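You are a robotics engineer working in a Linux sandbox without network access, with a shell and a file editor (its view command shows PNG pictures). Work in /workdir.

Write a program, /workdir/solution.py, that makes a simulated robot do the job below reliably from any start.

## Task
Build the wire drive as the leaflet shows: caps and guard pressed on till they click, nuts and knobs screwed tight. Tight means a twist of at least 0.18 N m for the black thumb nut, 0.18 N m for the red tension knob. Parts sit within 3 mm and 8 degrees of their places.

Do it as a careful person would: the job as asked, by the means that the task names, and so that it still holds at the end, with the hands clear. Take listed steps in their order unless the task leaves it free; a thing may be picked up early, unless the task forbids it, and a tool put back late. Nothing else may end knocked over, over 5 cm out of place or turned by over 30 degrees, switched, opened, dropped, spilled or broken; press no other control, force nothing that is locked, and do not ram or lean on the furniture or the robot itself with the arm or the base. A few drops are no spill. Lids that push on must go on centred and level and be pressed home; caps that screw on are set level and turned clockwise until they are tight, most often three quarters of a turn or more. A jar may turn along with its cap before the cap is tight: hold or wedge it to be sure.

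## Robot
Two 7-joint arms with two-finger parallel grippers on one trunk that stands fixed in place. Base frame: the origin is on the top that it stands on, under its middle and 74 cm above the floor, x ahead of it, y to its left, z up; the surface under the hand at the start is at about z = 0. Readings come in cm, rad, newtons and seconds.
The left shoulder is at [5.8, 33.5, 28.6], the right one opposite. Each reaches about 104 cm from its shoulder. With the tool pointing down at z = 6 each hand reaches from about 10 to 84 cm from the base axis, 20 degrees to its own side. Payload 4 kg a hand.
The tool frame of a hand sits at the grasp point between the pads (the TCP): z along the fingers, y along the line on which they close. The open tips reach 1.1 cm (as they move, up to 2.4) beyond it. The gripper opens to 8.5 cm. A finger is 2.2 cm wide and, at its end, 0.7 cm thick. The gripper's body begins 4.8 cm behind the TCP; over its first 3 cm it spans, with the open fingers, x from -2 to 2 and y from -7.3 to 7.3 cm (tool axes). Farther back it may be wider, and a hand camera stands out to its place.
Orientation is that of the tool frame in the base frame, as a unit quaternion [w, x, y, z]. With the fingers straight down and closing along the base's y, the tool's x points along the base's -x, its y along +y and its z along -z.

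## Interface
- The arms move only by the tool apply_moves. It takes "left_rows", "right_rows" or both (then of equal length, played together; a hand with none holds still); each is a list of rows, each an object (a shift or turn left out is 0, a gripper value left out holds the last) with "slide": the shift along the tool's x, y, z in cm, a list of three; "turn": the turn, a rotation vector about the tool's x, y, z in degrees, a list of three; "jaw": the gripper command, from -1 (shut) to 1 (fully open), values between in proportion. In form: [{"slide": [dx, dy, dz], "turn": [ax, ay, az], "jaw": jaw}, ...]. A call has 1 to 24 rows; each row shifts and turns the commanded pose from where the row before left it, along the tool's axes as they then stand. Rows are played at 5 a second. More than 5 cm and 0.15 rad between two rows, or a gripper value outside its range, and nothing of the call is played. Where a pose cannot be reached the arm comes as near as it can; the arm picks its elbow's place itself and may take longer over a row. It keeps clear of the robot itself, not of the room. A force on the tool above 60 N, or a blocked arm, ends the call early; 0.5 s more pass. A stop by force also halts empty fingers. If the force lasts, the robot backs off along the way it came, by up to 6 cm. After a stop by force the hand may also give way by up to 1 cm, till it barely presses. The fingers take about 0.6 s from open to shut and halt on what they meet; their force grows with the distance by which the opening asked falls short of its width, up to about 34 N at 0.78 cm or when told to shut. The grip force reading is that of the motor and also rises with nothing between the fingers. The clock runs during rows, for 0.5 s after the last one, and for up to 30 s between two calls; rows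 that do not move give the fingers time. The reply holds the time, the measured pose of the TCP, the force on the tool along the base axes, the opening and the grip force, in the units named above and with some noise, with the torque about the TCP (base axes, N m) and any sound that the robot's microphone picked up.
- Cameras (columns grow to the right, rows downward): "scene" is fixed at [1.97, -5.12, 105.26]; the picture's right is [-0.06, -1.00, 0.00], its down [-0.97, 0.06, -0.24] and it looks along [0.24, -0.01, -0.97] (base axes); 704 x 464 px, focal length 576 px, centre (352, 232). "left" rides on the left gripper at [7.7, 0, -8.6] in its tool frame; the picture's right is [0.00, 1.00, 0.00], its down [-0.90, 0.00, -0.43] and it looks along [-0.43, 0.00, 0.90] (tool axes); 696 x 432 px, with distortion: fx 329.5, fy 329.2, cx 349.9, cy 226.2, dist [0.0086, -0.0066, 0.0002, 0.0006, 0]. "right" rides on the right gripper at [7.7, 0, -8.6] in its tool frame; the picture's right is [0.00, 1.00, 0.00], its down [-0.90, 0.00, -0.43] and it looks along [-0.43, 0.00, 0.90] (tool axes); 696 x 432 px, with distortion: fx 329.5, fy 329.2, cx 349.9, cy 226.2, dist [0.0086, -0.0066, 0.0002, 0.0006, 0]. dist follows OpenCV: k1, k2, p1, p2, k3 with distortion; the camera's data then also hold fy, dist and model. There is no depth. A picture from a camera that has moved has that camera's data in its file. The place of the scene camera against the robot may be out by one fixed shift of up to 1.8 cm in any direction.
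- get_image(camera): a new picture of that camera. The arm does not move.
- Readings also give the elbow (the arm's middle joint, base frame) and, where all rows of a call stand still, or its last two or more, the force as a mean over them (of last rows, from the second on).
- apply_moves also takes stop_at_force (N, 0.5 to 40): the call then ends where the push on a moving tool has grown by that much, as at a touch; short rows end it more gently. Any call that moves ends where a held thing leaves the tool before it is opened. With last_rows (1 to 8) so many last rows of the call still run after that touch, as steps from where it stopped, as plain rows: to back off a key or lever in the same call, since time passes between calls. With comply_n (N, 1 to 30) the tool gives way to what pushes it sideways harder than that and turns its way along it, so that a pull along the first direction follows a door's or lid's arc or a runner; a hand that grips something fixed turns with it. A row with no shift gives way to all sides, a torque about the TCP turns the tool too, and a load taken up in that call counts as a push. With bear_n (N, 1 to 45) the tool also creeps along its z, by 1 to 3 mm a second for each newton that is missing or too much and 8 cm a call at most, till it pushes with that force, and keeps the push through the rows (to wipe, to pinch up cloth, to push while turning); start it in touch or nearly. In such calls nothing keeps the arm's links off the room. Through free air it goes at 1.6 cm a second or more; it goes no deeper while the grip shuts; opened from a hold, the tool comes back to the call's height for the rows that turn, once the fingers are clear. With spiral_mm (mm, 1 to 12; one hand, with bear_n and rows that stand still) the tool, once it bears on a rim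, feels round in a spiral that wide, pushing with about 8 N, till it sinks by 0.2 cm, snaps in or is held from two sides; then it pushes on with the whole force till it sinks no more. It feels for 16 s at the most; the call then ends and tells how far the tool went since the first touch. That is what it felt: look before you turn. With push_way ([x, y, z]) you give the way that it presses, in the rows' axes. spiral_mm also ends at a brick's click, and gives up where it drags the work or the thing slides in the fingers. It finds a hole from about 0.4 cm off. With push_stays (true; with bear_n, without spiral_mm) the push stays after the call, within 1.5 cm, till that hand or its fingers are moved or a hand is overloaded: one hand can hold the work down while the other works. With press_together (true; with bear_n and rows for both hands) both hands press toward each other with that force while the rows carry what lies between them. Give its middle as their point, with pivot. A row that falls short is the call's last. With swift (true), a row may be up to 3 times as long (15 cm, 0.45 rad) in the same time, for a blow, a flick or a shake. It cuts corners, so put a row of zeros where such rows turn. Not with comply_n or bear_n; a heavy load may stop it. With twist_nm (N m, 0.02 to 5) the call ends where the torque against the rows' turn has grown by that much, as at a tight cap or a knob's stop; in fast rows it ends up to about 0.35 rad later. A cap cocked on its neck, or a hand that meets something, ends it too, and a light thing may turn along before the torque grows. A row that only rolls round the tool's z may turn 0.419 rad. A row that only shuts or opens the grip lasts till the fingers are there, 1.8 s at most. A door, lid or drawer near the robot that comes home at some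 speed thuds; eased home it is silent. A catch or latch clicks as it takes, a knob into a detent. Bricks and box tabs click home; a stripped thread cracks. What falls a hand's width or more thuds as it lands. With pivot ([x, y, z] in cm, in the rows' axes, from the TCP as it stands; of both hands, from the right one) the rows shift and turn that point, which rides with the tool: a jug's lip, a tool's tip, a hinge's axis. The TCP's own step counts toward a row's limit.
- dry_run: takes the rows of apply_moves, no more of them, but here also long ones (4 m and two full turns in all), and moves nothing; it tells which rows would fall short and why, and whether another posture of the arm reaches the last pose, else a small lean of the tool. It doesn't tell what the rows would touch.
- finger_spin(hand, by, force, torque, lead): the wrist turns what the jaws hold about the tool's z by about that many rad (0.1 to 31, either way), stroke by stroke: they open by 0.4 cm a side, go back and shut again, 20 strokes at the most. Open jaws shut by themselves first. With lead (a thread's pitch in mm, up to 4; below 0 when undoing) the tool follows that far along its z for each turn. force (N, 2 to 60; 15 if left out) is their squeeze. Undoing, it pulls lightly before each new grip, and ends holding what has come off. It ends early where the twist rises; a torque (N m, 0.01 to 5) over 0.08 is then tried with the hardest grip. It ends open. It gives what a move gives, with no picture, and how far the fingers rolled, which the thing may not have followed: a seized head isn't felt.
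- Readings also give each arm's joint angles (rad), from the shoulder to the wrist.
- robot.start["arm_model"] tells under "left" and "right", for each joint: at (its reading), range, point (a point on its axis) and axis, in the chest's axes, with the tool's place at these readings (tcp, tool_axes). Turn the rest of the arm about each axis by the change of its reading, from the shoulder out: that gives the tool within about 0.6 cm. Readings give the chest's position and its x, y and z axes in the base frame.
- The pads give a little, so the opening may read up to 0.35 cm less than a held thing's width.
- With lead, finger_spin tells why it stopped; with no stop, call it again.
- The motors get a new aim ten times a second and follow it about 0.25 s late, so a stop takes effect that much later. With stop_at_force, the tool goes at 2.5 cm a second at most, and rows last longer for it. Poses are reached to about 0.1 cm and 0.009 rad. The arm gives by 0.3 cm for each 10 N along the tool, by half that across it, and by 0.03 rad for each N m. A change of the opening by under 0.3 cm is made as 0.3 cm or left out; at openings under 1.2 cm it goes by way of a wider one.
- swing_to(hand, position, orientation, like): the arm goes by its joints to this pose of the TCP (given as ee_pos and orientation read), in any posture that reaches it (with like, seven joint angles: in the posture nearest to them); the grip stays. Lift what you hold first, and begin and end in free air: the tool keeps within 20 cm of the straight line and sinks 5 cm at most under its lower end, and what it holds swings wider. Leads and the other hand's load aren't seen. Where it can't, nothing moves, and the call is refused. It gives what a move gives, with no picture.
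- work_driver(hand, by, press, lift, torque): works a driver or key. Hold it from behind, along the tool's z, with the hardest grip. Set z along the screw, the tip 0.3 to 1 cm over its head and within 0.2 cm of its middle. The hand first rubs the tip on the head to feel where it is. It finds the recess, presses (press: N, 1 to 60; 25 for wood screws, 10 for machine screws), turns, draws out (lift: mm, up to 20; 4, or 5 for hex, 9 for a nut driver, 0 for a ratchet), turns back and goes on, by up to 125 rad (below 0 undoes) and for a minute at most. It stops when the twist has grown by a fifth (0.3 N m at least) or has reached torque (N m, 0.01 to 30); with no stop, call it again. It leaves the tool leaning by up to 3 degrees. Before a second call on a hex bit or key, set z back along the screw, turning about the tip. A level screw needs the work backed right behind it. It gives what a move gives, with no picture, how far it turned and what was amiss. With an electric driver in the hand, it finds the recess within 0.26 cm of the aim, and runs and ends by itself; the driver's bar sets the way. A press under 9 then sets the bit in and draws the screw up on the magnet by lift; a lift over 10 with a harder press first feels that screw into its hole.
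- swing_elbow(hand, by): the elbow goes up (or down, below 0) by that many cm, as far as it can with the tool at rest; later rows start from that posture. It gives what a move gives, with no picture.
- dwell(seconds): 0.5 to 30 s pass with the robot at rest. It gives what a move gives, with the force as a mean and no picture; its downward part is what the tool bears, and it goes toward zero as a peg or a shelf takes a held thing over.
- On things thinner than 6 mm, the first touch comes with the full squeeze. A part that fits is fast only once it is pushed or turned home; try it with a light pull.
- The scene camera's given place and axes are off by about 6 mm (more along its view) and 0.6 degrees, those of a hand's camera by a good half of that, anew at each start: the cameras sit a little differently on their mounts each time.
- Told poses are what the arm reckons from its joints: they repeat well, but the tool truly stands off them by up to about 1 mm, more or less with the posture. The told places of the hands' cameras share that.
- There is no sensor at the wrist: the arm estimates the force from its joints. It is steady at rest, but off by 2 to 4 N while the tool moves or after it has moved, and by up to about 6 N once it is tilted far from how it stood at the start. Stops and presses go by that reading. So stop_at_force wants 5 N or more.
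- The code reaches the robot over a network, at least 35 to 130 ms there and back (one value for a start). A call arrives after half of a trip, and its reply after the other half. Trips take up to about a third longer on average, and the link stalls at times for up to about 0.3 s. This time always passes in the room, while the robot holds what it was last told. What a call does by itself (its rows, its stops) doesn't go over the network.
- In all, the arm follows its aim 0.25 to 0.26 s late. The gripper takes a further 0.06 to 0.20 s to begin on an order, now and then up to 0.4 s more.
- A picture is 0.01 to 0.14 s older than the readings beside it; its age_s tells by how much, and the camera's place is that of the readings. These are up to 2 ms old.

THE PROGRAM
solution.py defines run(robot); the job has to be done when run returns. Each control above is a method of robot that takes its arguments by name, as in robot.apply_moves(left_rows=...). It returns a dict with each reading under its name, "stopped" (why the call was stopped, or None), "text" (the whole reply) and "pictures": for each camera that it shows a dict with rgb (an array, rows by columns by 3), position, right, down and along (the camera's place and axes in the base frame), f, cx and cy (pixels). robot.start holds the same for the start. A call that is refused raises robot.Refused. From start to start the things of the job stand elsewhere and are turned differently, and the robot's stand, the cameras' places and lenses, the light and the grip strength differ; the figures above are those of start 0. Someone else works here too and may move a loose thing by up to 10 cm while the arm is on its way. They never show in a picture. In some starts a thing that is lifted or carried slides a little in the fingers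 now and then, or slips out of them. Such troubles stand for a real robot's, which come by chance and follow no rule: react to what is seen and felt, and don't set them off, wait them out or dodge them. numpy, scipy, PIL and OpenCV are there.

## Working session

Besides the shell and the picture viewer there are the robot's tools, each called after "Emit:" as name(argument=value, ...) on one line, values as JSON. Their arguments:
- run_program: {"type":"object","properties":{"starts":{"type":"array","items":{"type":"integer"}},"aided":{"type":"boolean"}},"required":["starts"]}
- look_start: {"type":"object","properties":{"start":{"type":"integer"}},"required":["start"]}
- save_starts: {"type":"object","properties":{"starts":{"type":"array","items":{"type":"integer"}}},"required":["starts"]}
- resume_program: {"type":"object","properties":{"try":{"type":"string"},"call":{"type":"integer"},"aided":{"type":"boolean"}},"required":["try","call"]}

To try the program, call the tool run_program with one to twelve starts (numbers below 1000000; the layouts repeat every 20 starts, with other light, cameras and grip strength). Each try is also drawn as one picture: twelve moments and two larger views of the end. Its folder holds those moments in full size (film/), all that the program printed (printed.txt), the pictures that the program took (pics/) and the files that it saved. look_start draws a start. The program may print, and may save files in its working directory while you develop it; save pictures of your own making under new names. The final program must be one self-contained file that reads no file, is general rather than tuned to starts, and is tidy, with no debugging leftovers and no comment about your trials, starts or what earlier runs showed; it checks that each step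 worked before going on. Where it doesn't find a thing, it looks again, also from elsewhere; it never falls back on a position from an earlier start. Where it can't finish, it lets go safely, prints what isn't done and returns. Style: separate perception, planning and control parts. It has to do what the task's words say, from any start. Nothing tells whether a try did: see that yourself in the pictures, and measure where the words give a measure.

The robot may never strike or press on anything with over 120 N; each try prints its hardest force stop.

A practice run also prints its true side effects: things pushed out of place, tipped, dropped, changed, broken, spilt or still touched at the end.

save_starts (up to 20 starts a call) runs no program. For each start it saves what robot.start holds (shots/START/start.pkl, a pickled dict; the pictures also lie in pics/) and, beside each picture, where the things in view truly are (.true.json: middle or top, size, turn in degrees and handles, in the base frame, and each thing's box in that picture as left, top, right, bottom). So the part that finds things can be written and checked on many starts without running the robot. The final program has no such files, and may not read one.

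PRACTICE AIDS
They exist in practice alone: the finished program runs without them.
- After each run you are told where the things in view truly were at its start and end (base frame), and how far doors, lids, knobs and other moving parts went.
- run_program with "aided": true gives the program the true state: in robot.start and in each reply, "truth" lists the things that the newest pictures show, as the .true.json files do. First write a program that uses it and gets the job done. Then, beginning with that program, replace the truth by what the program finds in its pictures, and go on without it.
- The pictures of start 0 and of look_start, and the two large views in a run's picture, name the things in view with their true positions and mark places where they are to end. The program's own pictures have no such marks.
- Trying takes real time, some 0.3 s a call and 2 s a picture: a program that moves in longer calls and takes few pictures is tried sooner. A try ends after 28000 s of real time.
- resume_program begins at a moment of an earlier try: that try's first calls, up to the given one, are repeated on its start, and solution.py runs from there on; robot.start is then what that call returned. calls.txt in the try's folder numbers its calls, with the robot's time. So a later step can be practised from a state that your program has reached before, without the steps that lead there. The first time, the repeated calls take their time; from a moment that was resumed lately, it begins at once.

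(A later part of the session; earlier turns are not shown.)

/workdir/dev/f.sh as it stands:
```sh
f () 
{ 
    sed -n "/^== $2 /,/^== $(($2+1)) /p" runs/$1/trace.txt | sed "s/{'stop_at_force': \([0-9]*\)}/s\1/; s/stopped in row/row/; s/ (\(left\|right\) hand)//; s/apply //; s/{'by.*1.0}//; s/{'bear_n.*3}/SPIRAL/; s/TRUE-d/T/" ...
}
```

```bash
cd /workdir; cat src/45_bench.py src/50_reach.py src/55_grips.py
```

```text
class Bench:
    """What is known to be on the bench."""

    def __init__(self, start):
        self.fixtures = robot_feet(start)
        self.map = BenchMap([])
        self.housing = None
        self.fitted = []
        self.loose = []

    def fitted_bodies(self):
        return [seat.body_on(self.housing) for seat in self.fitted]

    def fixed_bodies(self):
        return self.fixtures + [(PINS + CASE, self.housing)] + self.fitted_bodies()

    def bodies(self, without=None):
        return self.fixed_bodies() + [part.body for part in self.loose if part is not without]

    def parts(self, kind):
        return [part for part in self.loose if part.kind is kind]

    def neighbours(self, part):
        """The loose parts close to this one, the nearest first."""
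        def spacing(other):
            return distance_to(carry(part.pose, part.kind.hull), [other.body]).min()

        return sorted((other for other in self.loose if other is not part and spacing(other) < 2.5),
                      key=spacing)

    def skyline(self):
        """The height of the tallest thing that a carried part has to clear."""
        tops = [PLATE_HEIGHT + seat.z + seat.kind.height for seat in self.fitted]
        tops += [carry(part.pose, part.kind.hull)[:, 2].max() for part in self.loose]
        return max(tops + [PLATE_HEIGHT + pin.high for pin in PINS])

    def unfitted(self, held=None):
        """How many parts of each kind have to be somewhere on the bench."""
        return (Counter(seat.kind for seat in SEATS if seat not in self.fitted)
                - Counter([held.kind] if held else []))

    def missing(self, held=None):
        return self.unfitted(held) - Counter(part.kind for part in self.loose)

    def chart(self, views):
        """Finds the bare bench, the wall, the leaflet and the parts."""
        self.map = BenchMap(views)
        self.fixtures.append(self.map.wall())
        if (guess := self.map.leaflet()) is not None:
            seen_at, _ = fit_edges(views, LEAFLET, guess, (1, 1, FIXED, FIXED, FIXED, 0.03),
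                                   reaches=(12, 8, 5, 3), spacing=1.0)
            self.fixtures.append((LEAFLET, seen_at))
        self.revise(views)

    def odd_spots(self, paint, views):
        """The few places on the bench, apart from known things, where the views agree on a paint."""
        points = np.concatenate([self.map.top() + UP * height for height in (0.6, 1.6)])
        points = points[distance_to(points, self.bodies()) > 1.1]
        votes, chances = np.zeros(len(points)), np.ones(len(points))
        for view in views:
            seen = view.sees(points, self.bodies(), 0.2)
            votes[seen] += likeness(view.tints_at(points[seen]), paint)
            chances += seen
        spots = []
        for k in np.argsort(-votes / chances)[:60]:
            if votes[k] > 0.45 * chances[k] and all(length(points[k] - spot) > 10 for spot in spots):
                spots.append(points[k])
        return spots[:3]

    def rummage(self, kind, views, point):
        """Looks for a missing part that may lie at any angle near a point."""
        found = find_fallen(kind, views, self.bodies(), point)
        if found.score > 0.55:
            self.loose.append(found)

    def revise(self, views, held=None):
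        """Forgets the parts that have gone from their places and looks for those that are missing."""
        self.loose = [part for part in self.loose if not any(
            has_gone(part, view, self.bodies(without=part)) for view in views)]
        if not self.missing(held):
            return
        wanted = self.unfitted(held)
        rivals = self.loose + [found for found in find_parts(views, self.bodies(), list(wanted))
                               if distance_to(found.middle[None], self.fixed_bodies()) > 0]
        self.loose = []
        for found in sorted(rivals, key=lambda found: -found.score):
            if wanted[found.kind] and all(length(found.middle - part.middle) > 1.6 for part in self.loose):
                self.loose.append(found)
                wanted[found.kind] -= 1

# ----------------------------------------------------------------------------
# Planning
# ----------------------------------------------------------------------------

UPPER_ARM, FOREARM = 42.1, 31.4
WRIST = 30.95                   # from the TCP back to the wrist's middle
REACH = (25.3, 71.0)            # usable distances from shoulder to wrist
TWIST_LIMIT = np.radians(80)    # usable ranges of the three wrist joints
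BEND = np.radians([3, 110])
ROLL_LIMIT = np.radians(168)


def tool_axes(heading, lean=0.0, bank=0.0):
    """Fingers down, with the camera toward heading; a lean about the closing line raises it."""
    level = rotation((0, 0, heading)) @ np.diag([1.0, -1.0, -1.0])
    return level @ rotation((bank, 0, 0)) @ rotation((0, lean, 0))


def tool_pose(position, heading, lean=0.0):
    return pose(position, tool_axes(heading, lean))


def heading_of(T):
    return np.arctan2(T[0, 1], -T[1, 1])


class Arm:
    """What one arm can reach, and the ways along which it gets there."""

    def __init__(self, name, start):
        model = start["arm_model"][name]
        self.name = name
        self.side = 1 if name == "left" else -1
        self.shoulder = np.array(start["chest position"]) + model["point"][0]
        self.shoulder[2] = start["chest position"][2] + model["point"][1][2]

    def to_wrist(self, T):
        return T[:3, 3] - WRIST * T[:3, 2] - self.shoulder

    def bearing(self, T):
        way = self.to_wrist(T)
        return np.arctan2(way[1], way[0])

    def wrist_angles(self, T):
        """The twist, bend and roll of the wrist, with the elbow up."""
        span, way = length(self.to_wrist(T)), unit(self.to_wrist(T))
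        elbow_axis = unit(np.array([-way[1], way[0], 0]))
        dip = (span ** 2 + FOREARM ** 2 - UPPER_ARM ** 2) / (2 * span * FOREARM)
        forearm = rotation(np.arccos(np.clip(dip, -1, 1)) * elbow_axis) @ way
        hinge = np.cross(forearm, T[:3, 2])
        return (np.arctan2(elbow_axis @ T[:3, 2], elbow_axis @ hinge),
                np.arctan2(length(hinge), forearm @ T[:3, 2]),
                np.arctan2(hinge @ T[:3, 0], -hinge @ T[:3, 1]))

    def roll(self, T):
        return self.wrist_angles(T)[2]

    def wrist_copes(self, T):
        twist, bend, roll = self.wrist_angles(T)
        return abs(twist) <= TWIST_LIMIT and BEND[0] <= bend <= BEND[1] and abs(roll) <= ROLL_LIMIT

    def reaches(self, T):
        return REACH[0] <= length(self.to_wrist(T)) <= REACH[1] and self.wrist_copes(T)

    def eased(self, T):
        """The pose, moved outward and made more upright as far as the arm needs."""
        for share in np.linspace(0, 1, 11):
            result = between(T, tool_pose(T[:3, 3], heading_of(T)), share)
            way = self.to_wrist(result)
            needed = np.sqrt(max(REACH[0] ** 2 - way[2] ** 2, 0)) - length(way[:2])
            result[:2, 3] += max(needed, 0) * unit(way[:2])
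            if self.wrist_copes(result):
                break
        return result

    def route(self, start, goal, roll, step):
        """Poses from start, where the wrist has this roll, to goal that keep off the arm's limits."""
        roll += wrapped(self.roll(start) - roll)
        spin = wrapped(heading_of(goal) - heading_of(start))
        swept = self.roll(goal) - roll + wrapped(self.bearing(goal) - self.bearing(start))
        if abs(spin) > 0.5 or length((goal - start)[:3, 3]) > 15:
            spin = swept + wrapped(spin - swept)
        lean = rotation_vector(start[:3, :3].T @ rotation((0, 0, -spin)) @ goal[:3, :3])
        shift = goal[:3, 3] - start[:3, 3]
        count = int(np.ceil(max(length(shift) / step, np.hypot(spin, length(lean)) / 0.13, 1)))
        return [self.eased(pose(start[:3, 3] + share * shift, rotation((0, 0, share * spin))
                                @ start[:3, :3] @ rotation(share * lean)))
                for share in np.arange(1, count) / count] + [goal]

LEAST_GAP = 0.12    # between a finger and anything that it is not to touch
HEADROOM = 1.3      # over the skyline, between places
LOW_LEVEL = KNOB.height + HEADROOM      # clear of any loose part
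DROP = 0.25         # how far a part may fall where the fingers would meet the bench before it
GENTLE = 0.85       # the strain of a move in which the hand leans by some 50 degrees


@lru_cache(maxsize=None)
def gripper_probes(opening):
    """Points on the gripper, the room that each wants beyond the least gap, and their patches.

    A patch is a point on the gripper that stands for those within about 3 cm of it.
    """
    points, room = [], []
    for piece in gripper_shape(opening) + HAND_FITTINGS:
        behind = tip_reach(opening) - piece.high
        spacing, extra = (0.22, 0.0) if behind < 1 else (0.6, 0.2) if behind < 9 else (1.6, 0.7)
        points.append(piece.surface(spacing))
        room.append(np.full(len(points[-1]), extra))
    points = np.concatenate(points)
    patches, patch_of = np.unique(3 * np.round(points / 3), axis=0, return_inverse=True)
    return points, np.concatenate(room), patches, patch_of.ravel()


def bench_gap(tool, opening):
    points, room, _, _ = gripper_probes(round(opening, 1))
    return float((points @ tool[2, :3] + tool[2, 3] - room).min())


def gap(tool, opening, bodies):
    """How far the gripper keeps from the bodies, up to 1 cm."""
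    points, room, patches, patch_of = gripper_probes(round(opening, 1))
    least = 1.0
    for shape, T in bodies:
        step = inverse(T) @ tool
        rough = carry(step, patches)
        low, high = rough.min(0), rough.max(0)
        for piece in solids(shape):
            first, last = piece.bounds(4.3)
            if (first < high).all() and (last > low).all():
                near = (piece.distance(rough) < 4.3)[patch_of]
                least = (piece.distance(carry(step, points[near])) - room[near]).min(initial=least)
    return float(least)


@dataclass
class Grip:
    """A way to take a part: the tool's pose on it and, to shift it, the pose in which it is let go."""
    arm: Arm
    width: float
    opening: float
    tool: np.ndarray
    part: np.ndarray
    target: np.ndarray = None

    @property
    def place(self):
        return self.target @ inverse(self.part) @ self.tool

    def resembles(self, other):
        step = inverse(self.tool) @ other.tool
        return (self.arm is other.arm and length(step[:3, 3]) < 1.5
                and length(rotation_vector(step[:3, :3])) < 0.3)


def lookout(tool):
    """The pose from which the hand sees what it is about to take."""
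    return raised(tool @ pose((0, 0, -6.5)), 5 * np.hypot(*tool[:2, 2]))


def overhead(tool):
    return raised(tool, max(16 - tool[2, 3], 0))


def transit(bench, arm, start, goal, opening, load=None):
    """Poses that lead from start to goal over everything, and no higher than that takes."""
    def cargo(tool):
        return carry(tool @ load.pose, load.kind.hull) if load else tool[None, :3, 3]

    def lifted(tool, level):
        return raised(tool, max(level - min(bench_gap(tool, opening), cargo(tool)[:, 2].min()), 0))

    def crosses(tool):
        return min(gap(tool, opening, block), distance_to(cargo(tool), block).min()) < 1

    over = bench.skyline() + HEADROOM
    block = [([Box(9.8, 5.9, -PLATE_HEIGHT, bench.skyline() - PLATE_HEIGHT)], bench.housing)]
    for level in [LOW_LEVEL] * bool(load) + [over, over + 4, over + 8, over + 14]:
        first, last = lifted(start, level), lifted(goal, level)
        way = [first] + arm.route(first, last, arm.roll(start), stride(load) - 0.2)
        way = [lifted(T, level) for T in way]
        near = [level < over and crosses(T) for T in way]
        way = [lifted(T, over) if any(near[max(k - 1, 0):k + 2]) else T for k, T in enumerate(way)]
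        if all(gap(T, opening, bench.fixtures) > 0.3 for T in way[1:-1]):
            break
    return way + [goal]


def stride(load):
    """The length of a row, which is shorter with a part in the fingers."""
    return 2.7 if load else 4.2


def viewpoint(bench, arm, point, height, aside, roll):
    """A pose in the open and within reach from which the hand's camera looks down on a point."""
    heading = arm.bearing(tool_pose(point, 0)) + roll
    place = carry(upright(*point[:2], height, heading), (aside - CAMERA_EYE[0], 0, 0))
    tool = tool_pose(place, heading)
    way = arm.to_wrist(tool)
    near, far = (np.sqrt(max(limit ** 2 - way[2] ** 2, 0)) for limit in REACH)
    tool[:2, 3] += (np.clip(length(way[:2]), max(near, 20), far) - length(way[:2])) * unit(way[:2])
    for _ in range(12):
        if gap(tool, FULL_OPENING, bench.fixtures) < 0.8:
            tool[:2, 3] += 2 * unit((35, 25 * arm.side) - tool[:2, 3])
    return tool


def roomy_opening(tool, width, bodies):
    """The opening with which the fingers best fit around a part, and the gap that is left."""
    narrow = gap(tool, width + 0.6, bodies)
    for spare, wanted in ((1.6, 0.6), (1.0, 0.3)) if narrow > 0.25 else ():
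        if (left := gap(tool, width + spare, bodies)) >= wanted:
            return width + spare, left
    return width + 0.6, narrow


def can_work_at(arm, tool):
    return all(arm.reaches(T) for T in (tool, lookout(tool), overhead(tool)))


def way_is_clear(tool, opening, bodies):
    start = lookout(tool)
    way = [pose(tool[:3, 3] + share * (start - tool)[:3, 3], tool[:3, :3]) for share in (0.3, 0.6, 1)]
    return all(gap(T, opening, bodies) >= LEAST_GAP for T in way + [overhead(start), overhead(tool)])


def is_in_sight(part, tool, bodies):
    """Whether the hand can see the part on its way to this grip."""
    eye = carry(lookout(tool), CAMERA_EYE)
    return hidden(carry(part.pose, part.kind.core), eye, bodies, 0).mean() < 0.5


def arms_for(arms, point):
    """The arms that may take a thing at this point, the nearer one first."""
    return sorted((arm for arm in arms if arm.side * point[1] > -12),
                  key=lambda arm: -arm.side * point[1])


def tool_on_seat(seat, housing, arm):
    """The tool's pose when it has brought the seat's part as low as it can."""
    tips = seat.pose_on(housing, seat.lowest + seat.tips)[:3, 3]
    heading = yaw_of(housing) + np.radians(seat.closing)
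    return min((tool_pose(tips + UP * tip_reach(seat.kind.holds[0].width), heading + turn)
                for turn in (np.pi / 2, -np.pi / 2)), key=lambda tool: abs(arm.roll(tool)))


def turn_on_seat(seat, housing, arm, load):
    """The turn about its axis with which the part in the fingers goes onto its seat."""
    yaw = yaw_of(inverse(housing) @ tool_on_seat(seat, housing, arm) @ load.pose)
    return upright(0, 0, 0, yaw - (wrapped(yaw, seat.kind.period) if seat.kind.period else 0))


def fitting_grips(bench, arms, part, seat):
    """Grips from straight above with which a standing part can go onto its seat, best first."""
    if tilt_of(part.pose) > 0.1 or part.is_askew:
        return
    hold, bodies = part.kind.holds[0], bench.bodies(without=part)
    position = part.pose[:3, 3] + UP * (seat.tips + tip_reach(hold.width))
    across = yaw_of(part.pose) + np.radians(seat.closing) + np.pi / 2
    turns = np.arange(0, 2 * np.pi - 0.01, part.kind.period or np.pi / 12)
    choices = []
    for arm, turn in product(arms_for(arms, position), turns):
        tool = tool_pose(position, across + turn)
        if can_work_at(arm, tool):
            opening, left = roomy_opening(tool, hold.width, bodies)
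            if left >= LEAST_GAP:
                cost = 0.3 * abs(arm.roll(tool)) - left - opening / 2 - 0.03 * arm.side * position[1]
                choices.append((cost, Grip(arm, hold.width, opening, tool, part.pose)))
    for _, grip in sorted(choices, key=lambda choice: choice[0]):
        if way_is_clear(grip.tool, grip.opening, bodies) and is_in_sight(part, grip.tool, bodies):
            yield grip


def closing_lines(part, hold):
    """The directions, not too steep, along which the jaws can close on a hold."""
    axis = part.pose[:3, 2]
    if hold.across:
        ways = [k * part.pose[:3, :3] @ hold.across for k in (1, -1)]
    else:
        level = unit(np.cross(axis, UP)) if abs(axis[2]) < 0.999 else part.pose[:3, 1]
        ways = [rotation(axis * turn) @ level for turn in np.arange(24) * np.pi / 12]
    return [way for way in ways if abs(way[2]) < 0.55]


def tools_on(part, hold, axes):
    """Tool poses with these axes whose pads lie on a hold, the firmest first."""
    T = part.pose
    if not part.kind.period:
        toward_hand = -axes[:, 2] @ T[:3, :3]
        T = T @ upright(0, 0, 0, np.arctan2(toward_hand[1], toward_hand[0]))
    start, end = carry(T, [hold.start, hold.end])
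    stretch = np.linspace(start, end, 30)
    anchor = end - min(0.7, length(end - start) / 2) * unit(end - start)
    rated = []
    for depth, aside in product((-0.1, 0.05, 0.25, 0.45, 0.7), (0, 0.35, -0.35, 0.65, -0.65)):
        tips = anchor - axes @ (aside, 0, -depth)
        x, _, z = ((stretch - tips) @ axes).T
        contact = length(end - start) * np.mean((np.abs(x) < 1.0) & (z < -0.05) & (z > -3.5))
        if contact >= 0.45:
            rated.append((0.4 * abs(aside) - min(contact, 1.2),
                          pose(tips - tip_reach(hold.width) * axes[:, 2], axes)))
    return [tool for _, tool in sorted(rated, key=lambda item: item[0])]


def free_spots(bench, arm, part, tried):
    """Places on bare bench, away from the grips tried, where an arm can put a part; best first."""
    points = bench.map.points.reshape(-1, 3)
    wide = cv2.erode(np.uint8(bench.map.bare), np.ones((7, 7))).reshape(-1) > 0
    span = np.linalg.norm(points[:, :2] - arm.shoulder[:2], axis=1)
    points = points[wide & (span > 33) & (span < 52) & (points[:, 0] > 18)
                    & (arm.side * points[:, 1] > 5) & (np.abs(points[:, 1]) < 52)
                    & (points[:, 0] % 4 == 0) & (points[:, 1] % 4 == 0)]
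    room = np.minimum(distance_to(points + UP, bench.bodies(without=part)), 7)
    space = np.minimum(distance_to(points + UP, bench.fixed_bodies()), 12)
    cost = np.linalg.norm(points - part.middle, axis=1) - 6 * room - 2 * space
    return [points[k] for k in np.argsort(cost)
            if room[k] > 4.5 and all(length(points[k] - grip.part[:3, 3]) > 6 for grip in tried)][:12]


def righting_turns(part, closing):
    """Turns that leave a part to fall upright, or onto its side if it is upside down, with costs."""
    tilt = tilt_of(part.pose)
    axles = [unit(np.cross(part.pose[:3, 2], UP))] if tilt < 3.1 else [closing, -closing]
    rest, leeway = (0, part.kind.steadiness) if tilt < 1.75 else (np.pi / 2, 0.5)
    return [(rotation(axle * (tilt - rest - share * leeway)), 3 * share)
            for axle in axles for share in (0, 0.3, 0.6) if tilt > rest + share * leeway]


def moves_for(arms, part, righting, limit):
    """Ways to hold a part and to turn it before it is let go, up to a limit of strain; best first."""
    def strain(axes):
        return length(axes[2] - (0.1, 0, -1)) + 4 * abs(axes[2, 1])

    moves = []
    for arm, (rank, hold) in product(arms_for(arms, part.middle), enumerate(part.kind.holds)):
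        bias = 0.5 * (rank > 0) - 0.01 * arm.side * part.middle[1]
        for way in closing_lines(part, hold):
            turns = righting_turns(part, way) if righting else [(np.eye(3), 0)]
            for lean, (turn, cost) in product(np.radians(np.arange(-45, 56, 5)), turns):
                axes = tool_axes(np.arctan2(way[0], -way[1]), lean, -np.arcsin(way[2]))
                cost += max(strain(axes), strain(turn @ axes))
                if cost < limit and (turn @ axes)[2, 2] < -0.4:
                    moves.append((cost + bias, arm, hold, axes, turn))
    return [move[1:] for move in sorted(moves, key=lambda move: move[0])]


class Shifts:
    """Plans how to bring a part that cannot go straight to its seat to a free spot, standing."""

    def __init__(self, bench, arms, part, tried=()):
        self.arms = arms
        self.bodies = bench.bodies(without=part)
        self.spots = {arm: free_spots(bench, arm, part, tried) for arm in arms}
        self.fits, self.verdicts = {}, {}

    def grips(self, part, righting, limit=np.inf, least=LEAST_GAP, most=None):
        """Grips up to a limit of strain that leave at least this gap, of the most likely moves."""
        if righting and tilt_of(part.pose) < 0.1:
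            return
        for arm, hold, axes, turn in moves_for(self.arms, part, righting, limit)[:most]:
            if can_work_at(arm, pose(part.middle + 2 * UP, axes)):
                grip = self.grip_with(arm, part, hold, axes, turn @ part.pose[:3, :3], least)
                if grip and (grip := self.bound(grip, part.kind, limit)):
                    yield grip

    def fit(self, tool, width, part):
        """As roomy_opening, but None if the fingers would meet the bench or the part itself."""
        key = tool.tobytes(), width
        if key not in self.fits:
            free = bench_gap(tool, width) >= LEAST_GAP and gap(tool, width + 0.5, [part.body]) >= 0.1
            self.fits[key] = roomy_opening(tool, width, self.bodies) if free else None
        return self.fits[key]

    def grip_with(self, arm, part, hold, axes, rest, least):
        """The firmest grip with these tool axes that can put the part down with the axes rest."""
        target = part.kind.resting(0, 0, rest)
        for tool in tools_on(part, hold, axes):
            grip = Grip(arm, hold.width, hold.width, tool, part.pose, target)
            if bench_gap(grip.place, hold.width) > -DROP and (fit := self.fit(tool, hold.width, part)):
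                grip.opening, left = fit
                if left >= least:
                    usable = (can_work_at(arm, tool) and way_is_clear(tool, grip.opening, self.bodies)
                              and is_in_sight(part, tool, self.bodies))
                    return grip if usable else None
                if left < -0.7:
                    break
        return None

    def bound(self, grip, kind, limit=np.inf):
        """The grip with its target at the first spot where the hand has room."""
        arm, opening = grip.arm, grip.width + 2
        for (x, y, _), turn in product(self.spots[arm], np.radians([105, -105, 75, -75, 30, -30])):
            heading = np.arctan2(y - arm.shoulder[1], x - arm.shoulder[0]) + turn
            axes = rotation((0, 0, heading - heading_of(grip.place))) @ grip.target[:3, :3]
            bound = replace(grip, target=kind.resting(x, y, axes))
            if (can_work_at(arm, bound.place)
                    and self.leads_on(Sighting(kind, kind.settled(bound.target)), limit)
                    and gap(bound.place, opening, self.bodies) > 0.8
                    and way_is_clear(bound.place, opening, self.bodies)):
                return bound
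        return None

    def leads_on(self, part, limit):
        """Whether a part that has been put down stands, or can be righted from there."""
        key = limit, *np.round(part.pose[:3, 2:], 1).ravel()
        if key not in self.verdicts:
            self.verdicts[key] = tilt_of(part.pose) < 0.1 or any(self.grips(part, True, limit, most=400))
        return self.verdicts[key]


def options(bench, arms, seat, tried):
    """Parts to take, each with a grip on it; best first.

    A part that lies askew goes before its twin, as it may be in the way. If a
    part is hemmed in, its neighbours are moved aside, or else the fingers feel
    their way into a tight gap.
    """
    def shifts(part, *terms):
        if part not in planners:
            planners[part] = Shifts(bench, arms, part, tried)
        return ((part, grip) for grip in planners[part].grips(part, *terms))

    planners = {}
    parts = [part for part in bench.parts(seat.kind) if part.is_askew] or bench.parts(seat.kind)
    for part in parts:
        yield from ((part, grip) for grip in fitting_grips(bench, arms, part, seat))
    for limit, righting, part in product((GENTLE, np.inf), (True, False), parts):
        yield from shifts(part, righting, limit)
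    for neighbour in (neighbour for part in parts for neighbour in bench.neighbours(part)):
        yield from shifts(neighbour, False)
    for least, part in product((0, -0.12, -0.25), parts):
        yield from shifts(part, False, np.inf, least)


def spare_place(bench, arms, kind, grip):
    """Where a part in the fingers can be put down as it lay: at a free spot, or else where it was."""
    shifts = Shifts(bench, arms, Sighting(kind, grip.part))
    bound = shifts.bound(replace(grip, target=kind.resting(0, 0, grip.part[:3, :3])), kind)
    return bound.target if bound else grip.part


def next_grip(bench, arms, seat, tried):
    return next((option for option in options(bench, arms, seat, tried)
                 if not any(map(option[1].resembles, tried))), None)
```

```bash
cd /workdir; . dev/f.sh; W=190 f 031_start64 18 60 | grep -v "^ #" | head -70
```

```text
== 18 red tension knob cpu 247
  grip ('red tension knob*79 [ 48.57 -38.2    1.1 ] 0.66', 'right', 'shift', 'open 4.1', 'lean 5')
  seen red tension knob*79 [ 48.42 -38.19   1.1 ] 0.88 [-0.15  0.01  0.  ] T [-13.62  38.49   6.6 ] tilt 0
- put_down
  held [-0.18 -0.07 -0.  ] [ 0. -0.  0.] 0.63 T [-13.12  44.42   1.54] tilt 0
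    part at [40.05 16.49 -3.78]
  grip ('red tension knob*79 [ 48.04 -44.04   1.1 ] 1.00', 'right', 'shift', 'open 4.1', 'lean 45')
  revise gone: ['red tension knob*79 [ 48.04 -44.04   1.1 ] 1.00'] new: ['red tension knob*79 [ 45.87 -44.4    1.1 ] 0.64'] missing []
  grip ('red tension knob*79 [ 45.87 -44.4    1.1 ] 0.64', 'right', 'shift', 'open 4.1', 'lean -30')
  seen red tension knob*79 [ 45.96 -44.44   1.1 ] 0.80 [ 0.09 -0.04  0.  ] T [-11.16  44.74   6.6 ] tilt 0
- put_down
  held [-0.11  0.03 -0.  ] [ 0. -0.  0.] 0.59 T [-9.25 44.47  0.67] tilt 0
    part at [37.9  12.39 -4.51]
  grip ('red tension knob [ 43.96 -43.95   2.09] 1.00', 'right', 'direct', 'open 4.1', 'lean 0')
  seen red tension knob [ 43.94 -43.98   2.09] 0.80 [-0.02 -0.03  0.  ] T [-9.14 44.28  5.61] tilt 0
DROP red tension knob [ 6.2   3.16 12.04]
!! red tension knob: let go for practice
- recover
  truth [([-6.3, 3.2, 3.3], 0)]
```

```bash
cd /workdir; . dev/f.sh; cat dev/f.sh; W=210 f 031_start64 18 900 | grep -v "^ #" | sed -n 22,110p; cat runs/031_start64/printed.txt | tail -30
```

```text
f () 
{ 
    sed -n "/^== $2 /,/^== $(($2+1)) /p" runs/$1/trace.txt | sed "s/{'stop_at_force': \([0-9]*\)}/s\1/; s/stopped in row/row/; s/ (\(left\|right\) hand)//; s/apply //; s/{'by.*1.0}//; s/{'bear_n.*3}/SPIRAL/; s/TRUE-d/T/" | cut -c1-${W:-150} | head -$3
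}
  revise gone: [] new: ['red tension knob [ 32.51 -19.12   2.09] 0.49'] missing []
  grip ('red tension knob [ 32.51 -19.12   2.09] 0.49', 'right', 'direct', 'open 4.1', 'lean 0')
  revise gone: ['red tension knob [ 32.51 -19.12   2.09] 0.49'] new: [] missing ['red tension knob']
  truth [([-6.3, 3.3, 3.1], 0)]
  revise gone: [] new: ['red tension knob [ 32.5  -19.1    2.09] 0.67'] missing []
  grip ('red tension knob [ 32.5  -19.1    2.09] 0.67', 'right', 'direct', 'open 4.1', 'lean 0')
  revise gone: ['red tension knob [ 32.5  -19.1    2.09] 0.67'] new: [] missing ['red tension knob']
  truth [([-6.3, 3.3, 3.1], 0)]
  revise gone: [] new: ['red tension knob [ 32.54 -19.07   2.09] 0.61'] missing []
  grip ('red tension knob [ 32.54 -19.07   2.09] 0.61', 'right', 'direct', 'open 4.1', 'lean 0')
  revise gone: ['red tension knob [ 32.54 -19.07   2.09] 0.61'] new: [] missing ['red tension knob']
  truth [([-6.3, 3.3, 3.1], 0)]
  revise gone: [] new: ['red tension knob [ 32.38 -19.23   2.09] 0.43'] missing []
  grip ('red tension knob [ 32.38 -19.23   2.09] 0.43', 'right', 'direct', 'open 4.1', 'lean 0')
  revise gone: ['red tension knob [ 32.38 -19.23   2.09] 0.43'] new: [] missing ['red tension knob']
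  truth [([-6.3, 3.3, 3.1], 0)]
  revise gone: [] new: ['red tension knob [ 32.55 -19.07   2.09] 0.58'] missing []
  grip ('red tension knob [ 32.55 -19.07   2.09] 0.58', 'right', 'direct', 'open 4.1', 'lean 0')
  revise gone: ['red tension knob [ 32.55 -19.07   2.09] 0.58'] new: [] missing ['red tension knob']
  truth [([-6.3, 3.3, 3.1], 0)]
  revise gone: [] new: ['red tension knob [ 32.46 -19.07   2.09] 0.64'] missing []
  grip ('red tension knob [ 32.46 -19.07   2.09] 0.64', 'right', 'direct', 'open 4.1', 'lean 0')
  revise gone: ['red tension knob [ 32.46 -19.07   2.09] 0.64'] new: [] missing ['red tension knob']
  truth [([-6.3, 3.3, 3.1], 0)]
  revise gone: [] new: ['red tension knob [ 32.49 -19.11   2.09] 0.48'] missing []
  grip ('red tension knob [ 32.49 -19.11   2.09] 0.48', 'right', 'direct', 'open 4.1', 'lean 0')
  revise gone: ['red tension knob [ 32.49 -19.11   2.09] 0.48'] new: [] missing ['red tension knob']
  truth [([-6.3, 3.3, 3.1], 0)]
  revise gone: [] new: ['red tension knob [ 32.38 -19.22   2.09] 0.39'] missing []
  grip ('red tension knob [ 32.38 -19.22   2.09] 0.39', 'right', 'direct', 'open 4.1', 'lean 0')
  revise gone: ['red tension knob [ 32.38 -19.22   2.09] 0.39'] new: [] missing ['red tension knob']
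  truth [([-6.3, 3.3, 3.1], 0)]
  revise gone: [] new: ['red tension knob [ 32.41 -19.22   2.09] 0.41'] missing []
  grip ('red tension knob [ 32.41 -19.22   2.09] 0.41', 'right', 'direct', 'open 4.1', 'lean 0')
  revise gone: ['red tension knob [ 32.41 -19.22   2.09] 0.41'] new: [] missing ['red tension knob']
  truth [([-6.3, 3.3, 3.1], 0)]
  revise gone: [] new: ['red tension knob [ 32.43 -19.14   2.09] 0.39'] missing []
  grip ('red tension knob [ 32.43 -19.14   2.09] 0.39', 'right', 'direct', 'open 4.1', 'lean 0')
  revise gone: ['red tension knob [ 32.43 -19.14   2.09] 0.39'] new: [] missing ['red tension knob']
  truth [([-6.3, 3.3, 3.1], 0)]
!! red tension knob: the part could not be taken
- recover
  truth [([-6.3, 3.3, 3.1], 0)]
  housing [0.01 0.01 0.01] -0.09
  onseat [0.   0.   0.09] tilt 0.1 0.35 T [ 0.09 12.63 -0.25] tilt 0
  revise gone: [] new: ['red tension knob [ 32.39 -19.19   2.09] 0.38'] missing []
  grip ('red tension knob [ 32.39 -19.19   2.09] 0.38', 'right', 'direct', 'open 4.1', 'lean 0')
  revise gone: ['red tension knob [ 32.39 -19.19   2.09] 0.38'] new: [] missing ['red tension knob']
  truth [([-6.3, 3.3, 3.1], 0)]
  revise gone: [] new: ['red tension knob [ 32.43 -19.11   2.09] 0.51'] missing []
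  grip ('red tension knob [ 32.43 -19.11   2.09] 0.51', 'right', 'direct', 'open 4.1', 'lean 0')
  revise gone: ['red tension knob [ 32.43 -19.11   2.09] 0.51'] new: [] missing ['red tension knob']
  truth [([-6.3, 3.3, 3.1], 0)]
  revise gone: [] new: ['red tension knob [ 32.47 -19.21   2.09] 0.45'] missing []
  grip ('red tension knob [ 32.47 -19.21   2.09] 0.45', 'right', 'direct', 'open 4.1', 'lean 0')
  revise gone: ['red tension knob [ 32.47 -19.21   2.09] 0.45'] new: [] missing ['red tension knob']
  truth [([-6.3, 3.3, 3.1], 0)]
  revise gone: [] new: ['red tension knob [ 32.53 -19.05   2.09] 0.55'] missing []
  grip ('red tension knob [ 32.53 -19.05   2.09] 0.55', 'right', 'direct', 'open 4.1', 'lean 0')
  revise gone: ['red tension knob [ 32.53 -19.05   2.09] 0.55'] new: [] missing ['red tension knob']
  truth [([-6.3, 3.3, 3.1], 0)]
  revise gone: [] new: ['red tension knob [ 32.54 -19.04   2.09] 0.61'] missing []
  grip ('red tension knob [ 32.54 -19.04   2.09] 0.61', 'right', 'direct', 'open 4.1', 'lean 0')
  revise gone: ['red tension knob [ 32.54 -19.04   2.09] 0.61'] new: [] missing ['red tension knob']
  truth [([-6.3, 3.3, 3.1], 0)]
  revise gone: [] new: ['red tension knob [ 32.53 -19.11   2.09] 0.57'] missing []
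  grip ('red tension knob [ 32.53 -19.11   2.09] 0.57', 'right', 'direct', 'open 4.1', 'lean 0')
  revise gone: ['red tension knob [ 32.53 -19.11   2.09] 0.57'] new: [] missing ['red tension knob']
  truth [([-6.3, 3.3, 3.1], 0)]
  revise gone: [] new: ['red tension knob [ 32.43 -19.22   2.09] 0.38'] missing []
  grip ('red tension knob [ 32.43 -19.22   2.09] 0.38', 'right', 'direct', 'open 4.1', 'lean 0')
  revise gone: ['red tension knob [ 32.43 -19.22   2.09] 0.38'] new: [] missing ['red tension knob']
  truth [([-6.3, 3.3, 3.1], 0)]
  revise gone: [] new: ['red tension knob [ 32.52 -19.09   2.09] 0.56'] missing []
  grip ('red tension knob [ 32.52 -19.09   2.09] 0.56', 'right', 'direct', 'open 4.1', 'lean 0')
  revise gone: ['red tension knob [ 32.52 -19.09   2.09] 0.56'] new: [] missing ['red tension knob']
  truth [([-6.3, 3.3, 3.1], 0)]
  revise gone: [] new: ['red tension knob [ 32.49 -19.13   2.09] 0.55'] missing []
  grip ('red tension knob [ 32.49 -19.13   2.09] 0.55', 'right', 'direct', 'open 4.1', 'lean 0')
  revise gone: ['red tension knob [ 32.49 -19.13   2.09] 0.55'] new: [] missing ['red tension knob']
  truth [([-6.3, 3.3, 3.1], 0)]
  revise gone: [] new: ['red tension knob [ 32.51 -19.04   2.09] 0.56'] missing []
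  grip ('red tension knob [ 32.51 -19.04   2.09] 0.56', 'right', 'direct', 'open 4.1', 'lean 0')
  revise gone: ['red tension knob [ 32.51 -19.04   2.09] 0.56'] new: [] missing ['red tension knob']
  truth [([-6.3, 3.3, 3.1], 0)]
!! red tension knob: the part could not be taken
- recover
  truth [([-6.3, 3.3, 3.1], 0)]
  housing [-0.    0.01  0.04] 0.03
grooved feed roll: let go for practice
pressure roll: let go for practice
pressure roll: let go for practice
gear guard: let go for practice
axle cap: let go for practice
axle cap: let go for practice
black thumb nut: let go for practice
black thumb nut: let go for practice
red tension knob: let go for practice
red tension knob: let go for practice
red tension knob: the part could not be taken
red tension knob: the part could not be taken
red tension knob: the part could not be taken
red tension knob: the part could not be taken
red tension knob: the part could not be taken
red tension knob: the part could not be taken
red tension knob: the part could not be taken
Not finished, because the red tension knob could not be fitted. Still to fit: red tension knob.
```

```bash
cd /workdir; cat dev/pv.py; sed -n 1,200p dev/core.py; grep -n "^== 18" runs/031_start64/trace.txt; sed -n '/^== 18 /,$p' runs/031_start64/trace.txt | cut -c1-170 | sed -n 45,120p
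```

```text
# pv.py run n n n ... : plain pictures as a sheet
exec(open('/workdir/dev/core.py').read())
R=Run(sys.argv[1]); ims=[]
for n in sys.argv[2:]:
    im=cv2.imread(R.files[R.idx[int(n)]]) if n!='s' else cv2.resize(cv2.imread(R.d+'/pics/000_scene.png'),(696,432))
    cv2.putText(im,n,(5,20),0,.6,(0,0,255),2); ims.append(im)
sheet(ims,2)
import glob,pickle,json,sys,os
def _load(g):
    for f in sorted(glob.glob('/workdir/src/*.py')): exec(compile(open(f).read(),f,'exec'),g)
_load(globals()); KINDS=list(dict.fromkeys(seat.kind for seat in SEATS))
np.set_printoptions(precision=3,suppress=True,linewidth=170)
def loadpic(f):
    p=json.load(open(f[:-4]+'.json')); p['rgb']=cv2.imread(f)[:,:,::-1]; return p
def overlay(view,items,centre=None,r=60,size=400,others=()):
    "items: (shape,T)"
    c=view.project(items[0][1][:3,3]+[0,0,.8]) if centre is None else view.project(centre)
    k=size/(2*r); M=np.array([[k,0,size/2-k*c[0]],[0,k,size/2-k*c[1]]])
    im=cv2.warpAffine(np.clip(view.image,0,255).astype(np.uint8)[:,:,::-1].copy(),M,(size,size),flags=cv2.INTER_CUBIC)
    for sh,T in items:
        e=Edges(view,sh,T,others)
        for p in e.place(T)[0] if len(e) else []:
            q=(p-c)*k+size/2; cv2.circle(im,(int(q[0]*8),int(q[1]*8)),8,(255,0,255),-1,cv2.LINE_AA,3)
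    return im
def sheet(ims,n,f='/workdir/view/a.png'):
    ims=list(ims)
    while len(ims)%n: ims.append(ims[0]*0)
    cv2.imwrite(f,np.vstack([np.hstack(ims[i:i+n]) for i in range(0,len(ims),n)]))
def fit_params(views,make,x0,reaches=(5,3,2,1.5),sig=None,others=()):
    "make(x)->(shape,T); fits free shape parameters by moving the edge samples numerically"
    x=np.array(x0,float)+np.random.default_rng(0).uniform(.001,.004,len(x0)); sig=np.ones(len(x)) if sig is None else np.array(sig,float)
    def raw(v,x,ref):
        sh,T=make(x); eye=carry(inverse(T),v.eye); out=[]
        for piece,rp in zip(sh,ref):
            for (p,w),(q,_) in zip(piece.edges(eye,.15),rp.edges(eye,.15)):
                if len(p)!=len(q): return None
                out.append(p)
        return carry(T,np.concatenate(out))
    for reach in reaches:
        sh,T=make(x); J=[];r=[];W=[]
        for v in views:
            e=Edges(v,sh,T,others)
            if not len(e): continue
            e.measure(T,reach); allp=raw(v,x,sh); P=carry(T,e.points)
            idx=np.linalg.norm(allp[None]-P[:,None],axis=2).argmin(1); j=[]
            for k in range(len(x)):
                for h in (1e-4,-1e-4):
                    y=x.copy(); y[k]+=h; q=raw(v,y,sh)
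                    if q is not None and len(q)==len(allp): break
                j.append(((v.project(q[idx])-v.project(allp[idx]))*e.normals).sum(1)/h)
            J.append(np.array(j).T); r.append(e.misfit(T)); W.append(e.weights)
        J=np.vstack(J); r=np.concatenate(r); W=np.concatenate(W); d=np.zeros(len(x))
        for _ in range(10):
            w=W/(1+((r+J@d)/(.25*reach))**2)
            d=-np.linalg.solve(J.T@(J*w[:,None])+np.diag(1/sig**2),J.T@(w*r)+(x-x0)/sig**2)
        x=x+d
    return x,np.median(abs(r+J@d)[W>0])
import types
class Run:
    "a logged run: views with their bench state"
    def __init__(s,d):
        s.d=d=sorted(glob.glob('/workdir/runs/'+d+'*'))[0]; s.log=pickle.load(open(d+'/pics.pkl','rb')); s.start=pickle.load(open(d+'/start.pkl','rb'))
        s.files=[f for f in sorted(glob.glob(d+'/pics/*.png'),key=lambda f:int(os.path.basename(f).split('_')[0])) if not os.path.basename(f).startswith('000')]
        s.idx={e['n']:i for i,e in enumerate(s.log)}; s.mounts={e['hand']:e['mount'] for e in s.log}
    def e(s,n): return s.log[s.idx[n]]
    def view(s,n):
        e=s.e(n); return View(loadpic(s.files[s.idx[n]]),s.mounts[e['hand']],[(gripper_shape(e['opening']),e['pose'])])
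    def ns(s): return [e['n'] for e in s.log]
    def bench(s,n):
        e=s.e(n); B=Bench(s.start); B.housing=e['housing'] if e['housing'] is not None else next(x['housing'] for x in s.log if x['housing'] is not None)
        B.fitted=SEATS[:e['fitted']]; B.loose=[Sighting(KINDS[k],T,sc) for k,T,sc in e['loose']]
        sh=B.map.bare.shape; l=s.log[-1]
        cols=110 if len(l['bare'])*8>=140*110 else 95
        for nm in ('bare','paper'):
            getattr(B.map,nm)[:,:cols]=np.unpackbits(l[nm])[:140*cols].reshape(140,cols)>0
        if cols==110: B.fixtures.append(B.map.wall())
        L=B.map.leaflet()
        if L is not None: B.fixtures.append((LEAFLET,L))
        return B
    def arms(s): return [Arm(n,s.start) for n in ('left','right')]
    def load(s,n):
        l=s.e(n)['load']; return l and Sighting(KINDS[l[0]],l[1])
1215:== 18 red tension knob cpu 247
  seen red tension knob [ 43.94 -43.98   2.09] 0.80 [-0.02 -0.03  0.  ] TRUE-d [-9.14 44.28  5.61] tilt 0
 #892 2375s apply r 14 {'stop_at_force': 8} [ 43.94 -43.83   5.38] h-21 w3.97 F [2.0, 0.7, 0.0] J0.1,0.5,0.0 
 #893 2376s apply r 1  [ 43.94 -43.83   5.39] h-21 w2.51 F [2.1, 0.8, 0.2] J0.1,0.5,0.0 
 #894 2380s apply r 17  [ 36.6  -18.8   14.85] h75 w2.51 F [-1.3, 2.3, -1.4] J-0.4,0.8,0.7 
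 #895 2381s apply r 4  [ 34.73 -12.25  16.48] h100 w3.69 F [2.7, 0.1, -0.3] J-0.5,0.8,0.9 
DROP red tension knob [ 6.2   3.16 12.04]
!! red tension knob: let go for practice
- recover
 #896 2387s apply r 22  [ 33.31 -10.72  22.09] h-44 w8.53 F [0.6, -0.1, -0.6] J-0.1,1.0,-1.5 
 #897 picture right
 #898 2390s apply r 13  [ 33.12 -13.42  26.1 ] h36 w8.53 F [0.3, 1.7, 0.5] J-0.2,1.1,-0.0 
 #899 picture right
 #900 2393s apply r 13  [ 35.6  -14.01  21.91] h116 w8.53 F [0.5, 2.2, -0.6] J-0.4,1.0,1.3 
 #901 picture right
  truth [([-6.3, 3.2, 3.3], 0)]
 #902 2396s apply r 5  [ 34.77 -12.36  16.59] h100 w3.32 F [-0.2, -0.6, 0.6] J-0.3,0.8,1.0 
 #903 picture right
  housing [-0.03  0.01  0.13] 0.11
  onseat [ 0.   -0.    0.15] tilt 0.5 0.35 TRUE-d [ 0.12 12.63 -0.29] tilt 0
 #904 2401s apply r 16  [ 43.95 -46.    33.96] h-0 w3.32 F [-1.9, 2.5, -0.6] J0.2,1.4,0.4 
 #905 2403s apply l 6  [26.03 30.02 33.96] h-0 w3.72 F [-0.5, -2.0, -0.6] J-0.1,1.4,-0.1 
 #906 picture left
 #907 picture right
 #908 2406s apply l 7  [50.02 22.02 34.02] h-0 w3.72 F [1.1, -3.1, 0.4] J-0.2,1.5,-0.3 
 #909 picture left
 #910 picture right
 #911 2408s apply l 5  [44.16 42.01 34.06] h-0 w3.72 F [-1.4, -3.0, -0.2] J0.3,0.8,0.4 
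 #912 picture left
 #913 picture right
 #914 2410s apply l 5  [44.14 45.99 33.94] h0 w3.72 F [-0.9, -4.4, -0.8] J0.3,1.4,0.4 
 #915 picture left
 #916 picture right
  revise gone: [] new: ['red tension knob [ 32.51 -19.12   2.09] 0.49'] missing []
  grip ('red tension knob [ 32.51 -19.12   2.09] 0.49', 'right', 'direct', 'open 4.1', 'lean 0')
 #917 2414s apply r 11  [ 32.55 -19.19  11.82] h55 w4.12 F [0.3, -0.8, 0.3] J-0.1,0.6,0.4 
 #918 picture right
  revise gone: ['red tension knob [ 32.51 -19.12   2.09] 0.49'] new: [] missing ['red tension knob']
  truth [([-6.3, 3.3, 3.1], 0)]
 #919 2417s apply r 11  [ 43.93 -46.06  33.99] h-0 w4.12 F [-0.1, 1.5, 0.3] J0.3,1.4,0.4 
 #920 2420s apply l 6  [26.13 30.02 33.96] h0 w3.72 F [-0.3, -1.8, -0.5] J0.0,1.4,-0.2 
 #921 picture left
 #922 picture right
 #923 2422s apply l 7  [50.21 21.99 33.91] h0 w3.72 F [-2.2, -3.3, -0.3] J-0.0,1.5,-0.3 
 #924 picture left
 #925 picture right
 #926 2424s apply l 5  [44.2  42.01 33.99] h-0 w3.72 F [-1.7, -1.8, 0.7] J0.4,0.8,0.4 
 #927 picture left
 #928 picture right
 #929 2426s apply l 5  [44.18 46.02 34.08] h-0 w3.72 F [-1.5, -2.9, 0.8] J0.4,1.4,0.4 
 #930 picture left
 #931 picture right
  revise gone: [] new: ['red tension knob [ 32.5  -19.1    2.09] 0.67'] missing []
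  grip ('red tension knob [ 32.5  -19.1    2.09] 0.67', 'right', 'direct', 'open 4.1', 'lean 0')
 #932 2429s apply r 11  [ 32.35 -19.11  11.87] h55 w4.12 F [-1.1, 2.0, -0.1] J-0.0,0.6,0.5 
 #933 picture right
  revise gone: ['red tension knob [ 32.5  -19.1    2.09] 0.67'] new: [] missing ['red tension knob']
  truth [([-6.3, 3.3, 3.1], 0)]
 #934 2432s apply r 11  [ 44.06 -46.05  34.06] h0 w4.12 F [-1.8, 2.5, -0.9] J0.4,1.4,0.4 
 #935 2434s apply l 6  [26.1  30.08 34.01] h-0 w3.72 F [-0.6, -2.9, 1.9] J0.1,1.4,-0.2 
 #936 picture left
 #937 picture right
 #938 2437s apply l 7  [50.02 22.06 34.  ] h-0 w3.72 F [-0.2, -3.3, 0.5] J0.0,1.5,-0.2 
 #939 picture left
 #940 picture right
 #941 2440s apply l 5  [44.18 41.96 34.07] h-0 w3.72 F [-1.5, -3.3, -0.6] J0.4,0.8,0.4 
 #942 picture left
 #943 picture right
 #944 2442s apply l 5  [44.14 46.   34.  ] h0 w3.72 F [-1.7, -4.1, -0.1] J0.4,1.4,0.4 
 #945 picture left
 #946 picture right
  revise gone: [] new: ['red tension knob [ 32.54 -19.07   2.09] 0.61'] missing []
  grip ('red tension knob [ 32.54 -19.07   2.09] 0.61', 'right', 'direct', 'open 4.1', 'lean 0')
 #947 2445s apply r 11  [ 32.52 -19.04  11.93] h55 w4.12 F [-0.7, 0.9, 1.5] J0.0,0.6,0.5 
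 #948 picture right
  revise gone: ['red tension knob [ 32.54 -19.07   2.09] 0.61'] new: [] missing ['red tension knob']
  truth [([-6.3, 3.3, 3.1], 0)]
```

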